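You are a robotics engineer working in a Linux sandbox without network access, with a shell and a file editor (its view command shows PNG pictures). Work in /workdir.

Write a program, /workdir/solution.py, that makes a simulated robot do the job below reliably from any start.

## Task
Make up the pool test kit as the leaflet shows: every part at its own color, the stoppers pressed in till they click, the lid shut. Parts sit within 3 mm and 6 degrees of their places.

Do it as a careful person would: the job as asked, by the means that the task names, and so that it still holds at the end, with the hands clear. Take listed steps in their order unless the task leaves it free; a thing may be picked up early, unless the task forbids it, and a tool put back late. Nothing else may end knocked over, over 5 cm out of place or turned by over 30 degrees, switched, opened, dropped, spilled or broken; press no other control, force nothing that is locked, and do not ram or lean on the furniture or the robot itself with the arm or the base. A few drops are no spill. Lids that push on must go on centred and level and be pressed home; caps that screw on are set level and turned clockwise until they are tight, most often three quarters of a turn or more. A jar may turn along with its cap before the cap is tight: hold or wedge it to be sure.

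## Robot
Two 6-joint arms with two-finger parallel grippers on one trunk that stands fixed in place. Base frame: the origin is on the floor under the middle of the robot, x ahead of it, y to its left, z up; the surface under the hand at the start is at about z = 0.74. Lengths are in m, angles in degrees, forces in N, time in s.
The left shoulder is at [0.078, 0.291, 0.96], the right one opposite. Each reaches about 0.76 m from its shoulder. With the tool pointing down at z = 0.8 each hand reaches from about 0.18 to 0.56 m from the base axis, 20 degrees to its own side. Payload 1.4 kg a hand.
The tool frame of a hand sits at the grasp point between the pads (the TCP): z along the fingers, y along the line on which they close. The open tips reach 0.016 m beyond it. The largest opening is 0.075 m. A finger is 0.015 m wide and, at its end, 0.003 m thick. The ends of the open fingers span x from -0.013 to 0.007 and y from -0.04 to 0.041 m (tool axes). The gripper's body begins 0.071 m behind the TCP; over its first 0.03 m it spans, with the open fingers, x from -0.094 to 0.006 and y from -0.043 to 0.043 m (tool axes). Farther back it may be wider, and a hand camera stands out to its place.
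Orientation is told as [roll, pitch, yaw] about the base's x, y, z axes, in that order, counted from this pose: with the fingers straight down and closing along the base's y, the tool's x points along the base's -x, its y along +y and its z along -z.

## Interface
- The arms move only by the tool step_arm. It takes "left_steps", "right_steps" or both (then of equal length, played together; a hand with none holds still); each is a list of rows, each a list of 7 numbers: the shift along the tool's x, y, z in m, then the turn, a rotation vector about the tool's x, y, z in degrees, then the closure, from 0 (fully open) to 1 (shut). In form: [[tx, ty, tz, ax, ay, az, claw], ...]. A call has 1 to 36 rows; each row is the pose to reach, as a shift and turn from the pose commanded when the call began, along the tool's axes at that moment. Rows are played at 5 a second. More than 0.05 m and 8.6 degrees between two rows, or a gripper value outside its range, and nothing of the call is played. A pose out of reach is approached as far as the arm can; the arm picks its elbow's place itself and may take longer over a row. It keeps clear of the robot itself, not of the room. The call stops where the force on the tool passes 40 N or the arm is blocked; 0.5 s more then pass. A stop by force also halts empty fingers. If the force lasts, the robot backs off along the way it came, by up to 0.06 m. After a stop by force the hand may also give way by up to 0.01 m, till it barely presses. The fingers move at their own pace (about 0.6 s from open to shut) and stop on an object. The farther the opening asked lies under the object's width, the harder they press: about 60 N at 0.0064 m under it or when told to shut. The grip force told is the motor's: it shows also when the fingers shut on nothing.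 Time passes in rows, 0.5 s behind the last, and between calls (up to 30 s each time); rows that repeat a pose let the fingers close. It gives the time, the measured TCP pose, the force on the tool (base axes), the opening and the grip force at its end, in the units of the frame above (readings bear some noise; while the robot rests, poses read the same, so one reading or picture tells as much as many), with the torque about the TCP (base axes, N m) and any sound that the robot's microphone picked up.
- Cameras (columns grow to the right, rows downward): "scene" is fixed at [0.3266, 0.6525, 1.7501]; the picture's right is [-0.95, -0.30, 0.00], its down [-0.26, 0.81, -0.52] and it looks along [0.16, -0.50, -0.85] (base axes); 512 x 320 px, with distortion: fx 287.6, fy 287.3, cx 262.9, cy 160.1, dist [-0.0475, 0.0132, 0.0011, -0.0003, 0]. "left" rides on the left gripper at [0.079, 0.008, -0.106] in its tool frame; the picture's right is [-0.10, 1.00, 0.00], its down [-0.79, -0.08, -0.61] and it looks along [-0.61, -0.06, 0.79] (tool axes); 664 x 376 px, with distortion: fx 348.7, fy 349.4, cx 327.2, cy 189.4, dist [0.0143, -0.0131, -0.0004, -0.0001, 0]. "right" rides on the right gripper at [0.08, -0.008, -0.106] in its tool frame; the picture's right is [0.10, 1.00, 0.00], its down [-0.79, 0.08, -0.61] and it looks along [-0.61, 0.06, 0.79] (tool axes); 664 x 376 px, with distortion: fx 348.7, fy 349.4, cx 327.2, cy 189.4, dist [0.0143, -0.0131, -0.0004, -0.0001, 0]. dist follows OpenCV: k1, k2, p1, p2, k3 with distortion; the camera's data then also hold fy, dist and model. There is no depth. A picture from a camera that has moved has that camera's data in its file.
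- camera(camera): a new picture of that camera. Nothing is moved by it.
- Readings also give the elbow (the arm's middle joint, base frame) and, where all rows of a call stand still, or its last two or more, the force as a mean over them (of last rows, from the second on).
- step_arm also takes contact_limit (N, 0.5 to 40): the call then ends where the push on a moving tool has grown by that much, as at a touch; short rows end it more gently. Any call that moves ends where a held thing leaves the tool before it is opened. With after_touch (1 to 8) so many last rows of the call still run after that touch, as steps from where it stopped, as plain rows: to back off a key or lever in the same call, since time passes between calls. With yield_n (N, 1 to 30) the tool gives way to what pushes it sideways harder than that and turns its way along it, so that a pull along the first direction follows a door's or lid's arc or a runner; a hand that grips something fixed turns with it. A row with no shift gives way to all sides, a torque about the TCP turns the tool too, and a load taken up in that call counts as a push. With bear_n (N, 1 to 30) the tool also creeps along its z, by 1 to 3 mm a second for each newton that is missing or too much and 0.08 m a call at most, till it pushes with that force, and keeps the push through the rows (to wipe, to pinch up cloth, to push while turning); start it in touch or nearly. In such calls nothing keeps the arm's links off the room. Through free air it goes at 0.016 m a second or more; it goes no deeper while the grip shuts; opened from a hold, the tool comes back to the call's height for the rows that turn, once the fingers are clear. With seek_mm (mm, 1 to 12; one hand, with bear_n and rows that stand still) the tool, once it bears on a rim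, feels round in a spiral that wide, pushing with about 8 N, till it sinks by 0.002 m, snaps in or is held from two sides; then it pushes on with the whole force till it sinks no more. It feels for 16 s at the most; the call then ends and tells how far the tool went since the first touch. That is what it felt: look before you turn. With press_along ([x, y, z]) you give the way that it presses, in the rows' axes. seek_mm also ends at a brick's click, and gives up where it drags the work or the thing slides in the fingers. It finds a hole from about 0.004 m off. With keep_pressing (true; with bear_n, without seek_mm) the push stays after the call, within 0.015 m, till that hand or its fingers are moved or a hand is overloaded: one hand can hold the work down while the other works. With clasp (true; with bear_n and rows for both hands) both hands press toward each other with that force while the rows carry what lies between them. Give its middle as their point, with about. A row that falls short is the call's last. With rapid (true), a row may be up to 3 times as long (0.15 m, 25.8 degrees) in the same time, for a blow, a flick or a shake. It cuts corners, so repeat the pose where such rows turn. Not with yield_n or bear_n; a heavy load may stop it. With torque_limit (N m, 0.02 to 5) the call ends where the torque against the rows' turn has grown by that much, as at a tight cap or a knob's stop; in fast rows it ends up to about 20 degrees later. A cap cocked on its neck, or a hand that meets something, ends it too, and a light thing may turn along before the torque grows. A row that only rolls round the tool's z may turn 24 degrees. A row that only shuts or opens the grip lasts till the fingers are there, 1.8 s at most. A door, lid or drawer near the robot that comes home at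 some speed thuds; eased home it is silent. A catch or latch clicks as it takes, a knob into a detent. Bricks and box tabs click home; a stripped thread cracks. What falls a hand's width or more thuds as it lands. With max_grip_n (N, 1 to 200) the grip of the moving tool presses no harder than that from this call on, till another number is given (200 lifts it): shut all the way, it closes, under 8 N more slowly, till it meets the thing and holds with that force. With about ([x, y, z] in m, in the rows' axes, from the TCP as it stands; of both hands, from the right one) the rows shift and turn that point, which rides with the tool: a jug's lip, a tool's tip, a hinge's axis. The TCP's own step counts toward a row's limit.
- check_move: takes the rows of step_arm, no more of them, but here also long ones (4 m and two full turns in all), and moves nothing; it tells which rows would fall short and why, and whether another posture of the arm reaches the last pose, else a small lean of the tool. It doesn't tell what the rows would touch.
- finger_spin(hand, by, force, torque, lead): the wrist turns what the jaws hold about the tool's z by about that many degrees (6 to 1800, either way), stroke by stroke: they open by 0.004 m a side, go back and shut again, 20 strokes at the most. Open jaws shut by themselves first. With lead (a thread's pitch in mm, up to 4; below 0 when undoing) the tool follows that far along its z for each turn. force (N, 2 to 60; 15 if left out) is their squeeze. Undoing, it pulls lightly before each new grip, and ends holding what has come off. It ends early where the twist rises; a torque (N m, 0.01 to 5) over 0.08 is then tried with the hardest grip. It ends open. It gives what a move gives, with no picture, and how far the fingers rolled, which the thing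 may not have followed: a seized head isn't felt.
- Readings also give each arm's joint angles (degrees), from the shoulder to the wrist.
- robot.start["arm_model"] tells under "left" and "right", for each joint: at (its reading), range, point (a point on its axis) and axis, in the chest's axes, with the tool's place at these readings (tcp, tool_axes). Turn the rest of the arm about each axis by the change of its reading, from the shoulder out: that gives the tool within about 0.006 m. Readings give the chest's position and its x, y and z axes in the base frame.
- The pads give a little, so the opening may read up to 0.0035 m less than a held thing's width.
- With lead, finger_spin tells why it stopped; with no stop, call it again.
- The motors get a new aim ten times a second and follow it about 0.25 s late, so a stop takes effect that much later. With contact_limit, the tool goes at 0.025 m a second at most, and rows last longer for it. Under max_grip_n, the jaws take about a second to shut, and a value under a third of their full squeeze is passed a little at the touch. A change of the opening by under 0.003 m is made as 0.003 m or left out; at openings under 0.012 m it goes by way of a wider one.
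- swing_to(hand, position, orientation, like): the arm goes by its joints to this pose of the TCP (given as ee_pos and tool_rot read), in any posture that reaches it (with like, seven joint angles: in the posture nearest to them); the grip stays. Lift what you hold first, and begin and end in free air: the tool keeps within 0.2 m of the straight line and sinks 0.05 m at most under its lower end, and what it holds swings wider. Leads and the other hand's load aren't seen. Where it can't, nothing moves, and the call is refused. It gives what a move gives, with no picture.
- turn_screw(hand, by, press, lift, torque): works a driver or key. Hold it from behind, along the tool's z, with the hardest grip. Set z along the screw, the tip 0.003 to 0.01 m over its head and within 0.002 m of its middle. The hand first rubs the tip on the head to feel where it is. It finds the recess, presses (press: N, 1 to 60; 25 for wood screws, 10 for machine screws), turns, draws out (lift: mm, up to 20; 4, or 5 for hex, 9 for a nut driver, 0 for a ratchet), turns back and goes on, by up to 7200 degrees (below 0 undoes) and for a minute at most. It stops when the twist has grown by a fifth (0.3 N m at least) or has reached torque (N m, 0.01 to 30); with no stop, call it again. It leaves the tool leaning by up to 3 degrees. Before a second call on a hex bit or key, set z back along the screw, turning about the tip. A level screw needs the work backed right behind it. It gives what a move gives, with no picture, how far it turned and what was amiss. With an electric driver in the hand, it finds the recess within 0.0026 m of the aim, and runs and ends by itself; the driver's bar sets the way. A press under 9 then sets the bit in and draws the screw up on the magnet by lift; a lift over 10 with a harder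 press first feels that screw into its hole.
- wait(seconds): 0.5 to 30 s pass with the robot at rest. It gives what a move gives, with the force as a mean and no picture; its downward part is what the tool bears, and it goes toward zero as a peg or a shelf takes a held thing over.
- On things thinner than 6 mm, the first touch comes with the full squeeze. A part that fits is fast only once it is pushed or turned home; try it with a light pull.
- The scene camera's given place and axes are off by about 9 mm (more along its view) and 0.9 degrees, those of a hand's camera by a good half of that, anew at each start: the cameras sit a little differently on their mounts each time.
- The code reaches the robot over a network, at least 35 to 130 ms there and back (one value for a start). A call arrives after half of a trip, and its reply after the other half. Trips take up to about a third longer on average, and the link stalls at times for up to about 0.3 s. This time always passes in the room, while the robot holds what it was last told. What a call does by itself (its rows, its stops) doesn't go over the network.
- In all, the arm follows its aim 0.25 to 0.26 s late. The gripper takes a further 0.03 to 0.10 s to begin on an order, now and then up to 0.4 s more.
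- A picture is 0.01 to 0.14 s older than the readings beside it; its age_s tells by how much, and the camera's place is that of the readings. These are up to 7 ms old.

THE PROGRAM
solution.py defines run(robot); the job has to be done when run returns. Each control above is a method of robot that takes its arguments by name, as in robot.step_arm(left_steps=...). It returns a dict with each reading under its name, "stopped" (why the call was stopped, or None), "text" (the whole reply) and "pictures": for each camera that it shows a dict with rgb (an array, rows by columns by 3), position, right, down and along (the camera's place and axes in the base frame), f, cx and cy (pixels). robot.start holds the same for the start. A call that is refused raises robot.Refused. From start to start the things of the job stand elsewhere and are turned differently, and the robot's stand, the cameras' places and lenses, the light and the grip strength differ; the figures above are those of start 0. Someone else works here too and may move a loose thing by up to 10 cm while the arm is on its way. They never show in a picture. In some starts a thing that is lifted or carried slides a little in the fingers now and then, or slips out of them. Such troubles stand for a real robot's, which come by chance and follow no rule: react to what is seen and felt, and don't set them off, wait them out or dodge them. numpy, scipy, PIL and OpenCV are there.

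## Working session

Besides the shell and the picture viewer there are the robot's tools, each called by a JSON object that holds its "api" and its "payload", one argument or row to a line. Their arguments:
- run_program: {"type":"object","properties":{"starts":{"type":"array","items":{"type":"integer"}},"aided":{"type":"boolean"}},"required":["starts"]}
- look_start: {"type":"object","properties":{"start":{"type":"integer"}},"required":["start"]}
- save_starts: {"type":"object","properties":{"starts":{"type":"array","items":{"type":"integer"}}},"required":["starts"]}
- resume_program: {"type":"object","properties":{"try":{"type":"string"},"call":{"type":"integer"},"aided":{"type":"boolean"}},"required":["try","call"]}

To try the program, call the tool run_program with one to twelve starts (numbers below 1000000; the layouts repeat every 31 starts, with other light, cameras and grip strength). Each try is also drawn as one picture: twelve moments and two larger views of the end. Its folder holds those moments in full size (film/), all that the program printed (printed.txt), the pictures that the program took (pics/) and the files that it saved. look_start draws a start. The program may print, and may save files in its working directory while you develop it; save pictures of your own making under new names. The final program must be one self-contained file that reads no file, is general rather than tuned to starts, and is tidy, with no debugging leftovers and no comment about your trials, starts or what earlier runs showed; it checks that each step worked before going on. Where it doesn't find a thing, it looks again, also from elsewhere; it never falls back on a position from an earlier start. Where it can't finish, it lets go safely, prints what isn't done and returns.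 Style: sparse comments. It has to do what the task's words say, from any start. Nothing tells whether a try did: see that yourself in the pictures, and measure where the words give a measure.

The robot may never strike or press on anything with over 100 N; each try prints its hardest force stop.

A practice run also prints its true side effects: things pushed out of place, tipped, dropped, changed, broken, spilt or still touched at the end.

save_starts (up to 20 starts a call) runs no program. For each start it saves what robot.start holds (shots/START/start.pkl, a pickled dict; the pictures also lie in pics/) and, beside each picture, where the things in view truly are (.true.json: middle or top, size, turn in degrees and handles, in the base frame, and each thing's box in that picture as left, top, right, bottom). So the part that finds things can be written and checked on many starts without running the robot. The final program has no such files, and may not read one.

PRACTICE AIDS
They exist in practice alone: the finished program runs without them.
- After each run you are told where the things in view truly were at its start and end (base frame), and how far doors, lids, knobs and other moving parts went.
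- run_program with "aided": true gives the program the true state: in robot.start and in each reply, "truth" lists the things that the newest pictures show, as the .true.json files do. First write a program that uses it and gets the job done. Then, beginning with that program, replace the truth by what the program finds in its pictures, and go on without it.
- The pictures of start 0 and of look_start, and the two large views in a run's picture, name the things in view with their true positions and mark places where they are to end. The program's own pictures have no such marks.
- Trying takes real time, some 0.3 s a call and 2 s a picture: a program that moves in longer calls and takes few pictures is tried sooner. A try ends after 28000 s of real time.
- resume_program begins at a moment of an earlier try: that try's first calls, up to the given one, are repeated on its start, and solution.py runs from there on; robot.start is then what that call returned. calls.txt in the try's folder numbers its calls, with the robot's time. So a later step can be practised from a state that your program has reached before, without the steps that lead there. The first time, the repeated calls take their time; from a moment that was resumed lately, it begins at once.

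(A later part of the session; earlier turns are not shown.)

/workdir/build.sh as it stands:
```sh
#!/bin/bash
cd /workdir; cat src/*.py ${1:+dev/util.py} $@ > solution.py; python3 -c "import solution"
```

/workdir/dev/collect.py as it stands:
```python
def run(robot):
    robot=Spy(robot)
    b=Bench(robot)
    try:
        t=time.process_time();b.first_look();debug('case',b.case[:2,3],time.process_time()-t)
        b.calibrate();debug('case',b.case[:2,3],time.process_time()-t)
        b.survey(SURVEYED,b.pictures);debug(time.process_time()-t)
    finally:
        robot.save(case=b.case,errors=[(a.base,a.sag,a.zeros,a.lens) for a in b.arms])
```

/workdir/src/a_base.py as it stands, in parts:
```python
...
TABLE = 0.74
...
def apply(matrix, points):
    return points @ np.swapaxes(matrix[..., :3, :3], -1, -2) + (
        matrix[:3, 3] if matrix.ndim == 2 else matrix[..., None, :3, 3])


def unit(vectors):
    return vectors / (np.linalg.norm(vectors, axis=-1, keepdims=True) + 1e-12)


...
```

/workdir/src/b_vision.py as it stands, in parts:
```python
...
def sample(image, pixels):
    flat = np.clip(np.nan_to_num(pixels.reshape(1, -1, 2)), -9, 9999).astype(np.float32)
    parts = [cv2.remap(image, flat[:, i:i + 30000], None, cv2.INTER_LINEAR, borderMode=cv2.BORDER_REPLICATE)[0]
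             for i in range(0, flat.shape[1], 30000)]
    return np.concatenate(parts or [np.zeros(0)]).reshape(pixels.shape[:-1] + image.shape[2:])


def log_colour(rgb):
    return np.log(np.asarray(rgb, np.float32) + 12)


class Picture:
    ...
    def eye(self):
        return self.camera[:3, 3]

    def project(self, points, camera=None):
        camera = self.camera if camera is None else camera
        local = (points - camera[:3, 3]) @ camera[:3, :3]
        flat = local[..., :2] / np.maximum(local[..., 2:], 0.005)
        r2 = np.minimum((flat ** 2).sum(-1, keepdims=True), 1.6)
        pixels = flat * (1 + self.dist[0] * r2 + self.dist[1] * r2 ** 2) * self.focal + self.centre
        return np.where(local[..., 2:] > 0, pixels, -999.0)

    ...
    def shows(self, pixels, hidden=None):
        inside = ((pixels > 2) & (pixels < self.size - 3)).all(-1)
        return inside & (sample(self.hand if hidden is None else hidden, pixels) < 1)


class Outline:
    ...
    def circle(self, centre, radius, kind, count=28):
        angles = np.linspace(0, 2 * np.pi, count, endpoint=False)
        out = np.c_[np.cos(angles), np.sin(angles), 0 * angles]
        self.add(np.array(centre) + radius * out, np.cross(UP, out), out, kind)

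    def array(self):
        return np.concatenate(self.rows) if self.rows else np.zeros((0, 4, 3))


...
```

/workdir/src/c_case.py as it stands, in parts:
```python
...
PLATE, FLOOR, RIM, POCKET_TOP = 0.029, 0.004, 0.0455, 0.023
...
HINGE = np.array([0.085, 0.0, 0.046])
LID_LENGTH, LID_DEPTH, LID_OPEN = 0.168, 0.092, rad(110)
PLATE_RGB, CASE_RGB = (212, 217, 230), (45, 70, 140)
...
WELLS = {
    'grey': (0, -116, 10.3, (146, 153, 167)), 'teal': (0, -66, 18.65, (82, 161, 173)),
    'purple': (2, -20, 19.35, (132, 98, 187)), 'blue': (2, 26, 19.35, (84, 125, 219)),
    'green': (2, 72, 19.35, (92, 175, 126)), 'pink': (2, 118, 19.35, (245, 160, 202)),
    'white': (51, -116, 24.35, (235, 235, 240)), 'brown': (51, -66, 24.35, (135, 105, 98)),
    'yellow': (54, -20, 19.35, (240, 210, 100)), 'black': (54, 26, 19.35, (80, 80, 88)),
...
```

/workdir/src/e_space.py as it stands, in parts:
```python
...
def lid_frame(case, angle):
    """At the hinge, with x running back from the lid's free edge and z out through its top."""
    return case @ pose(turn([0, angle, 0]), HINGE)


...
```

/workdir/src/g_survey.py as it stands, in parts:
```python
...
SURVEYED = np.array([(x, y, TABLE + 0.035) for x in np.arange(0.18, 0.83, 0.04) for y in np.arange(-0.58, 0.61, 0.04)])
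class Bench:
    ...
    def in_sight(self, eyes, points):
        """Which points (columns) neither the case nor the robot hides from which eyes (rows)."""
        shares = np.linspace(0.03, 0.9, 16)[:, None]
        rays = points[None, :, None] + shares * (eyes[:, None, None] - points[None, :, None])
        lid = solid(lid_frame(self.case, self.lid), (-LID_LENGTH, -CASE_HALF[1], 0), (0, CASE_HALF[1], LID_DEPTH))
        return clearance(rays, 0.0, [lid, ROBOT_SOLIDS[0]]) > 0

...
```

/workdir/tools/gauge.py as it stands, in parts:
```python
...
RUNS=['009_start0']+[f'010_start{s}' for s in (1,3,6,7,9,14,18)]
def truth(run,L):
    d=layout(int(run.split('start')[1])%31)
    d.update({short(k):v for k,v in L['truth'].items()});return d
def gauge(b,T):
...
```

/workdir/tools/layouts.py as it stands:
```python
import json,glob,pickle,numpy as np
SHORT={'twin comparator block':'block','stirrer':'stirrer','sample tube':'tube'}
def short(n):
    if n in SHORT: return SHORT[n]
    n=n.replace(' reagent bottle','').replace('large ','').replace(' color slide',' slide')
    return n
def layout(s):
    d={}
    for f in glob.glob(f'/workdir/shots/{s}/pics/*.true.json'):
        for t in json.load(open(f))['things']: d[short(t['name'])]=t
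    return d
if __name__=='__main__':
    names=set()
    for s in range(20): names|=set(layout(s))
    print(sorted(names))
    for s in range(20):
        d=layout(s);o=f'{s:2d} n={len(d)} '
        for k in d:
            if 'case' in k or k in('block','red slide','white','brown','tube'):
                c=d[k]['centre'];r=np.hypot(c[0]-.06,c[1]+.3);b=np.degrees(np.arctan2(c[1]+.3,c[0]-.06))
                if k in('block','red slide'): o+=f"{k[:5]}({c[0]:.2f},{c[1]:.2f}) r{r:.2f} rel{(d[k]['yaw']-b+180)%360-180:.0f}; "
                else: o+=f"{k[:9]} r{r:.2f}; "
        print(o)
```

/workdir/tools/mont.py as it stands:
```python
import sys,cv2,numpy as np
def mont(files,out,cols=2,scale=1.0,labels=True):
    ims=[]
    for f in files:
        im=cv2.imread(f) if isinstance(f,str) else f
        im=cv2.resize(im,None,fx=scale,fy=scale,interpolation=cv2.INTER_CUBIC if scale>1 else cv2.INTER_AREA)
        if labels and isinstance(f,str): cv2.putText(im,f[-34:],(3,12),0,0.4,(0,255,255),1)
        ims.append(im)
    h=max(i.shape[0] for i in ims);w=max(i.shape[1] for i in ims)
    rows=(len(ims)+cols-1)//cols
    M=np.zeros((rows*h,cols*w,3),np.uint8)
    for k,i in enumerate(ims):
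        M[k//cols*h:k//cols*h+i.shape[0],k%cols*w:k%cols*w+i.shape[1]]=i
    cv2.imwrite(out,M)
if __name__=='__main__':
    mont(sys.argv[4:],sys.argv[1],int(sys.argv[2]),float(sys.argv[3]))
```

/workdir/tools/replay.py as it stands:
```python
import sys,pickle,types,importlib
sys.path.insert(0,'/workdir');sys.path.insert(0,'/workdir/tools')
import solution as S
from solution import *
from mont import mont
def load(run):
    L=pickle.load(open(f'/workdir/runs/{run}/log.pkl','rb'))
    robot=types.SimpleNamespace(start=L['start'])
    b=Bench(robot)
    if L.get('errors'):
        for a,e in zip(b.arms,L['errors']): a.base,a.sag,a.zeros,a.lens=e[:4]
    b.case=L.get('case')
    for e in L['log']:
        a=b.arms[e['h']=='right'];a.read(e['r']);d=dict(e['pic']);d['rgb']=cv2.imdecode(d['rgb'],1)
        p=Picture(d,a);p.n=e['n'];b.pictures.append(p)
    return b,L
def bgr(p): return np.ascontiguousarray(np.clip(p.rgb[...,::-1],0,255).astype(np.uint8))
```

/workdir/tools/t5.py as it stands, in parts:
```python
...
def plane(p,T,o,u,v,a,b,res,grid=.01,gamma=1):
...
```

View /workdir/v/m.png

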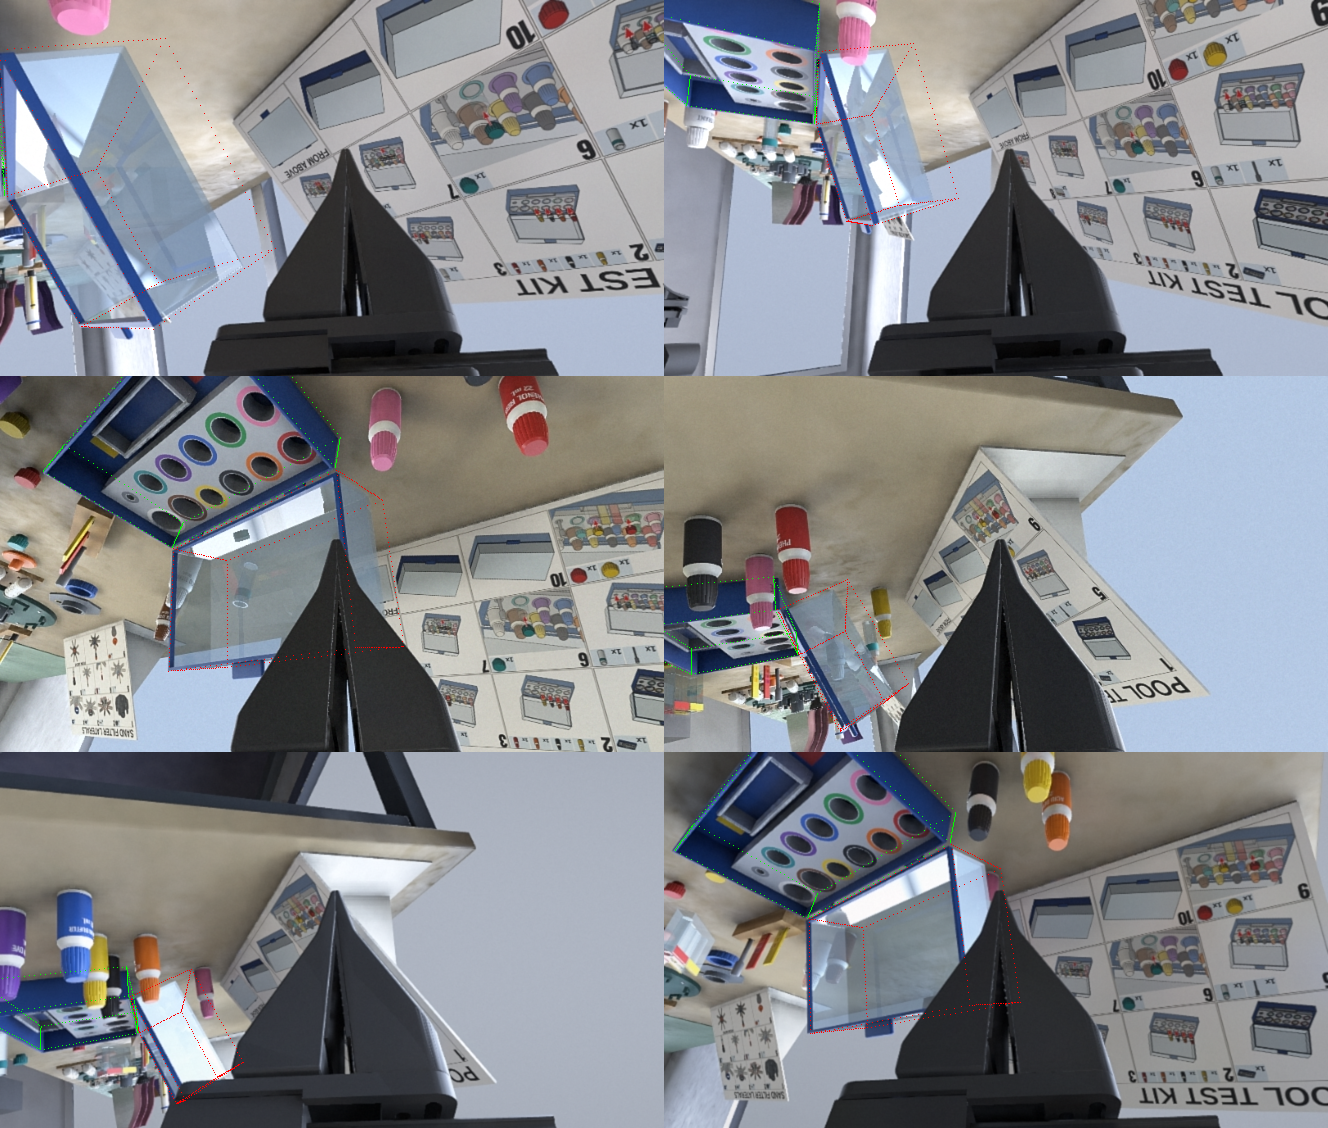

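```bash
cd /workdir && sed -i 's/0.168, 0.092, rad/0.168, 0.069, rad/' src/c_case.py && ./build.sh dev/collect.py && cat > tools/c5.py <<'E'
from replay import *
from gauge import RUNS
ims=[]
def box(im,p,F,lo,hi,col,s=2):
    C=np.array(list(itertools.product(*zip(lo,hi))))
    for i in range(8):
        for k in (1,2,4):
            if not i&k:
                q=p.project(apply(F,np.linspace(C[i],C[i|k],30)))
                for u in q: cv2.circle(im,tuple(((u+.5)*s-.5).round().astype(int)),0,col)
if __name__=='__main__':
  for run in ('010_start1',):
    b,L=load(run);F=lid_frame(b.case,LID_OPEN)
    sc=[]
    for p in b.pictures:
        C=np.array(list(itertools.product((-.168,0),(-.145,.145),(0,.092))))
        sc.append(p.shows(p.project(apply(F,C))).sum()+4*abs(unit(p.eye-F[:3,3])[1]))
    for k in np.argsort(sc)[-2:]:
        p=b.pictures[k];im=cv2.resize(bgr(p),None,fx=2,fy=2,interpolation=cv2.INTER_CUBIC);box(im,p,F,(-.168,-.145,0),(0,.145,LID_DEPTH),(0,0,255));ims.append(im[:,:700])
  mont(ims,'../v/m.png',2,1)
E
cat > tools/c4.py <<'E'
from replay import *
from gauge import RUNS
TR=pickle.load(open('../v/truth.pkl','rb'))
D={}
def white(b,a):
    pl=[]
    for p in b.pictures:
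        if p.arm is not a: continue
        Q=apply(b.case,np.array([[.028,y,PLATE] for y in(-.091,-.043,.003,.049,.095)]));px=p.project(Q);ok=p.shows(px)
        if ok.sum()>2 and unit(p.eye-Q[2])[2]>.6: pl.append(np.median(sample(p.rgb,px[ok]),0))
    return 200/np.median(pl,0)
for run in RUNS:
    b,L=load(run);W={a:white(b,a) for a in b.arms}
    for n,F in TR[run].items():
        if 'stopper' in n: pts={'side':(.015,.012),'top':(.022,0)}
        elif n in('white','brown'): pts={'side':(.02,.018),'cap':(.08,.012),'top':(.096,0)}
        elif n in WELLS: pts={'side':(.02,.013),'cap':(.07,.009),'top':(.085,0),'sh':(.054,.012)}
        elif n=='tube': pts={'band':(.053,.0125),'side':(.02,.0125)}
        elif n=='stirrer': pts={'cap':(.08,.007)}
        elif 'slide' in n: pts={'side':(.045,0),'hi':(.085,0)}
        else: continue
        for p in b.pictures:
            d=p.eye-F[:3,3]
            if np.linalg.norm(d)>.5 or not b.in_sight(p.eye[None],F[None,:3,3]+[0,0,.02])[0,0]: continue
            for k,(z,r) in pts.items():
                if k=='top' and unit(d)[2]<.6 or k!='top' and unit(d)[2]>.88: continue
                px=p.project((F[:3,3]+[0,0,z]+r*unit(d*[1,1,0]))[None])
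                if p.shows(px)[0]: D.setdefault((n if k!='sh' else 'sh',k),[]).append(sample(p.rgb,px)[0]*W[p.arm])
    for p in b.pictures:
        Q=SURVEYED*[1,1,0]+[0,0,TABLE];Q=Q[(Q[:,0]>.3)&(Q[:,0]<.75)&(Q[:,1]<-.2)&(Q[:,1]>-.45)];px=p.project(Q);ok=p.shows(px)&(np.linalg.norm(Q-p.eye,axis=1)<.5)
        D.setdefault(('table',''),[]).extend(sample(p.rgb,px[ok])*W[p.arm] if ok.any() else [])
im=np.full((900,1300,3),255,np.uint8)
for k in sorted(D):
    c=np.array(D[k]);l=log_colour(c);u=l[:,0]-l[:,1];v=l[:,2]-l[:,1]
    print(k,len(c),np.median(c,0).round(),'L',np.percentile(l.max(1),[10,90]).round(1),'r-g',np.percentile(u,[15,50,85]).round(2),'b-g',np.percentile(v,[15,50,85]).round(2))
pickle.dump(D,open('../v/colours.pkl','wb'))
E
cd tools && python3 c5.py && python3 c4.py
```

```text
('black', 'cap') 38 [44. 42. 40.] L [3.9 4.2] r-g [0.01 0.04 0.08] b-g [-0.07 -0.    0.04]
('black', 'side') 45 [37. 34. 32.] L [3.7 4.1] r-g [0.01 0.05 0.08] b-g [-0.08 -0.04  0.03]
('black', 'top') 29 [92. 92. 96.] L [4.3 5.1] r-g [-0.02 -0.    0.04] b-g [-0.02  0.04  0.05]
('blue', 'cap') 42 [ 43.  74. 140.] L [4.8 5.3] r-g [-0.51 -0.46 -0.39] b-g [0.51 0.57 0.6 ]
('blue', 'side') 45 [ 34.  56. 104.] L [4.4 5. ] r-g [-0.49 -0.38 -0.32] b-g [0.46 0.54 0.6 ]
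('blue', 'top') 35 [ 99. 138. 218.] L [5.4 5.5] r-g [-0.43 -0.32 -0.18] b-g [0.29 0.45 0.53]
('brown', 'cap') 16 [92. 57. 35.] L [4.5 4.9] r-g [0.38 0.41 0.43] b-g [-0.4  -0.38 -0.35]
('brown', 'side') 16 [82. 52. 31.] L [4.4 4.8] r-g [0.37 0.4  0.41] b-g [-0.39 -0.37 -0.33]
('brown', 'top') 8 [181. 152. 142.] L [5.1 5.6] r-g [0.11 0.16 0.31] b-g [-0.23 -0.06 -0.05]
('green', 'cap') 24 [ 46. 112.  58.] L [4.6 5. ] r-g [-0.8  -0.75 -0.7 ] b-g [-0.57 -0.53 -0.5 ]
('green', 'side') 25 [44. 95. 48.] L [4.5 4.9] r-g [-0.72 -0.69 -0.63] b-g [-0.58 -0.53 -0.47]
('green', 'top') 16 [ 90. 181. 114.] L [5.2 5.3] r-g [-0.73 -0.64 -0.54] b-g [-0.46 -0.43 -0.36]
('orange', 'cap') 36 [195.  97.  34.] L [5.2 5.6] r-g [0.59 0.64 0.66] b-g [-1.02 -0.88 -0.72]
('orange', 'side') 34 [141.  68.  24.] L [4.7 5.3] r-g [0.59 0.64 0.66] b-g [-0.86 -0.79 -0.66]
('orange', 'top') 31 [268. 149.  64.] L [5.5 5.7] r-g [0.44 0.56 0.62] b-g [-0.97 -0.72 -0.36]
('pink', 'cap') 42 [190. 102. 125.] L [5.  5.5] r-g [0.53 0.56 0.6 ] b-g [0.15 0.2  0.25]
('pink', 'side') 39 [136.  73.  88.] L [4.8 5.3] r-g [0.55 0.58 0.61] b-g [0.12 0.18 0.22]
('pink', 'top') 33 [265. 170. 204.] L [5.5 5.7] r-g [0.31 0.43 0.52] b-g [0.12 0.17 0.21]
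('purple', 'cap') 40 [ 93.  59. 125.] L [4.7 5.1] r-g [0.38 0.4  0.43] b-g [0.64 0.7  0.73]
('purple', 'side') 40 [ 70.  49. 103.] L [4.4 5.1] r-g [0.3  0.39 0.42] b-g [0.55 0.63 0.7 ]
('purple', 'top') 34 [139.  97. 179.] L [5.2 5.4] r-g [0.24 0.32 0.4 ] b-g [0.42 0.57 0.66]
('red', 'cap') 43 [177.  53.  50.] L [5.1 5.5] r-g [1.03 1.08 1.14] b-g [-0.16 -0.08 -0.04]
('red', 'side') 39 [131.  39.  34.] L [4.7 5.1] r-g [0.98 1.03 1.09] b-g [-0.16 -0.1  -0.04]
('red', 'top') 39 [230.  82.  74.] L [5.3 5.6] r-g [0.62 0.98 1.1 ] b-g [-0.09 -0.05  0.01]
('red slide', 'hi') 21 [145.  46.  36.] L [4.9 5.4] r-g [0.99 1.04 1.07] b-g [-0.21 -0.19 -0.09]
('red slide', 'side') 20 [137.  42.  42.] L [4.9 5.2] r-g [0.8  1.03 1.12] b-g [-0.2   0.    0.04]
('red stopper', 'side') 21 [133.  41.  34.] L [4.7 5.2] r-g [0.95 1.   1.05] b-g [-0.16 -0.12 -0.1 ]
('red stopper', 'top') 13 [219.  84.  78.] L [5.3 5.5] r-g [0.8  0.91 0.99] b-g [-0.08 -0.04 -0.  ]
('sh', 'sh') 295 [213. 207. 194.] L [5.2 5.6] r-g [0.01 0.03 0.05] b-g [-0.11 -0.06 -0.02]
('slide stand', 'hi') 10 [141.  43.  33.] L [4.9 5.2] r-g [0.82 1.04 1.07] b-g [-0.21 -0.18 -0.1 ]
('slide stand', 'side') 10 [143.  44.  43.] L [4.9 5.3] r-g [0.84 1.02 1.08] b-g [-0.22 -0.04  0.04]
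('stirrer', 'cap') 15 [103.  98.  90.] L [4.6 5. ] r-g [0.03 0.04 0.07] b-g [-0.09 -0.06 -0.05]
('table', '') 930 [187. 170. 141.] L [4.8 5.5] r-g [0.03 0.09 0.13] b-g [-0.22 -0.18 -0.08]
('teal stopper', 'side') 8 [34. 90. 89.] L [4.5 4.9] r-g [-0.84 -0.79 -0.74] b-g [-0.03 -0.02 -0.01]
('teal stopper', 'top') 5 [ 66. 155. 154.] L [5.1 5.2] r-g [-0.8  -0.76 -0.76] b-g [0.   0.02 0.02]
('tube', 'band') 19 [ 66. 120. 118.] L [4.6 5.4] r-g [-0.85 -0.52 -0.1 ] b-g [-0.05 -0.02  0.02]
('tube', 'side') 18 [188. 191. 187.] L [5.2 5.5] r-g [-0.04 -0.02 -0.01] b-g [-0.04 -0.02 -0.  ]
('white', 'cap') 10 [211. 200. 187.] L [5.2 5.6] r-g [0.02 0.05 0.07] b-g [-0.1  -0.07  0.  ]
('white', 'side') 14 [152. 143. 133.] L [4.7 5.4] r-g [0.   0.05 0.09] b-g [-0.13 -0.05  0.01]
('white', 'top') 9 [263. 255. 250.] L [5.6 5.8] r-g [0.01 0.03 0.07] b-g [-0.09 -0.05 -0.03]
('yellow', 'cap') 30 [183. 151.  35.] L [5.1 5.5] r-g [0.16 0.19 0.21] b-g [-1.39 -1.28 -1.19]
('yellow', 'side') 29 [147. 117.  26.] L [4.8 5.3] r-g [0.17 0.2  0.22] b-g [-1.33 -1.23 -1.06]
('yellow', 'top') 21 [266. 234. 103.] L [5.5 5.7] r-g [0.09 0.13 0.15] b-g [-1.12 -0.76 -0.58]
('yellow slide', 'hi') 24 [166. 132.  28.] L [5.  5.5] r-g [0.15 0.2  0.22] b-g [-1.37 -1.26 -1.12]
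('yellow slide', 'side') 28 [164. 123.  31.] L [5.  5.5] r-g [0.21 0.24 0.26] b-g [-1.39 -1.19 -0.97]
('yellow stopper', 'side') 16 [141. 113.  27.] L [4.7 5.2] r-g [0.17 0.2  0.21] b-g [-1.29 -1.15 -1.06]
('yellow stopper', 'top') 14 [253. 221.  63.] L [5.3 5.7] r-g [0.13 0.15 0.16] b-g [-1.17 -1.1  -0.89]
```

View /workdir/v/m.png

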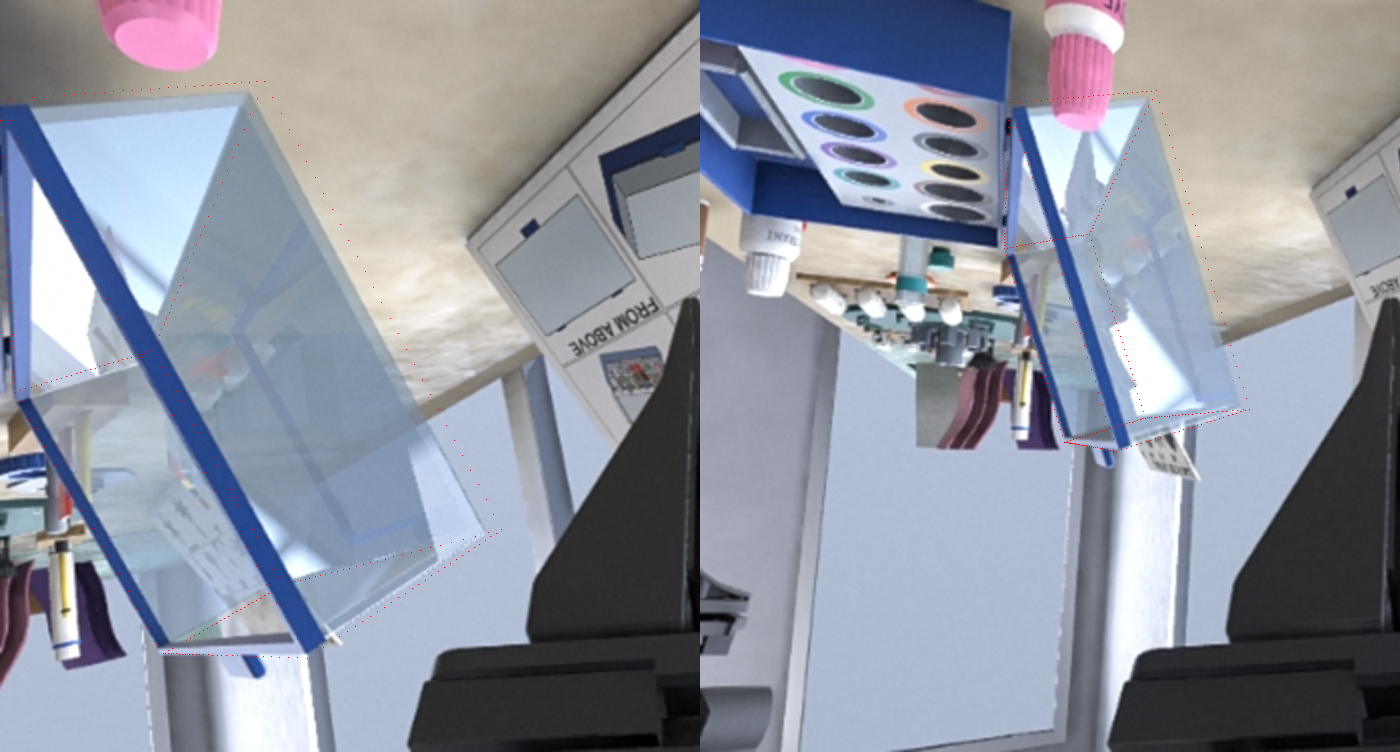

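```bash
cd /workdir
python3 - <<'E'
import sys;sys.path.insert(0,'tools')
import cv2
from mont import mont
R='runs/005_start0/pics/'
def c(f,x,y,w=220,h=190): return cv2.resize(cv2.imread(R+f)[y:y+h,x:x+w],None,fx=2.2,fy=2.2,interpolation=cv2.INTER_CUBIC)[::-1,::-1]
mont([c('101_right.png',240,10),c('104_right.png',30,0),c('093_right.png',200,30),c('096_right.png',230,20),c('082_right.png',230,20),c('077_right.png',230,10)],'v/m.png',3,1)
E
```

```text
(no output)
```

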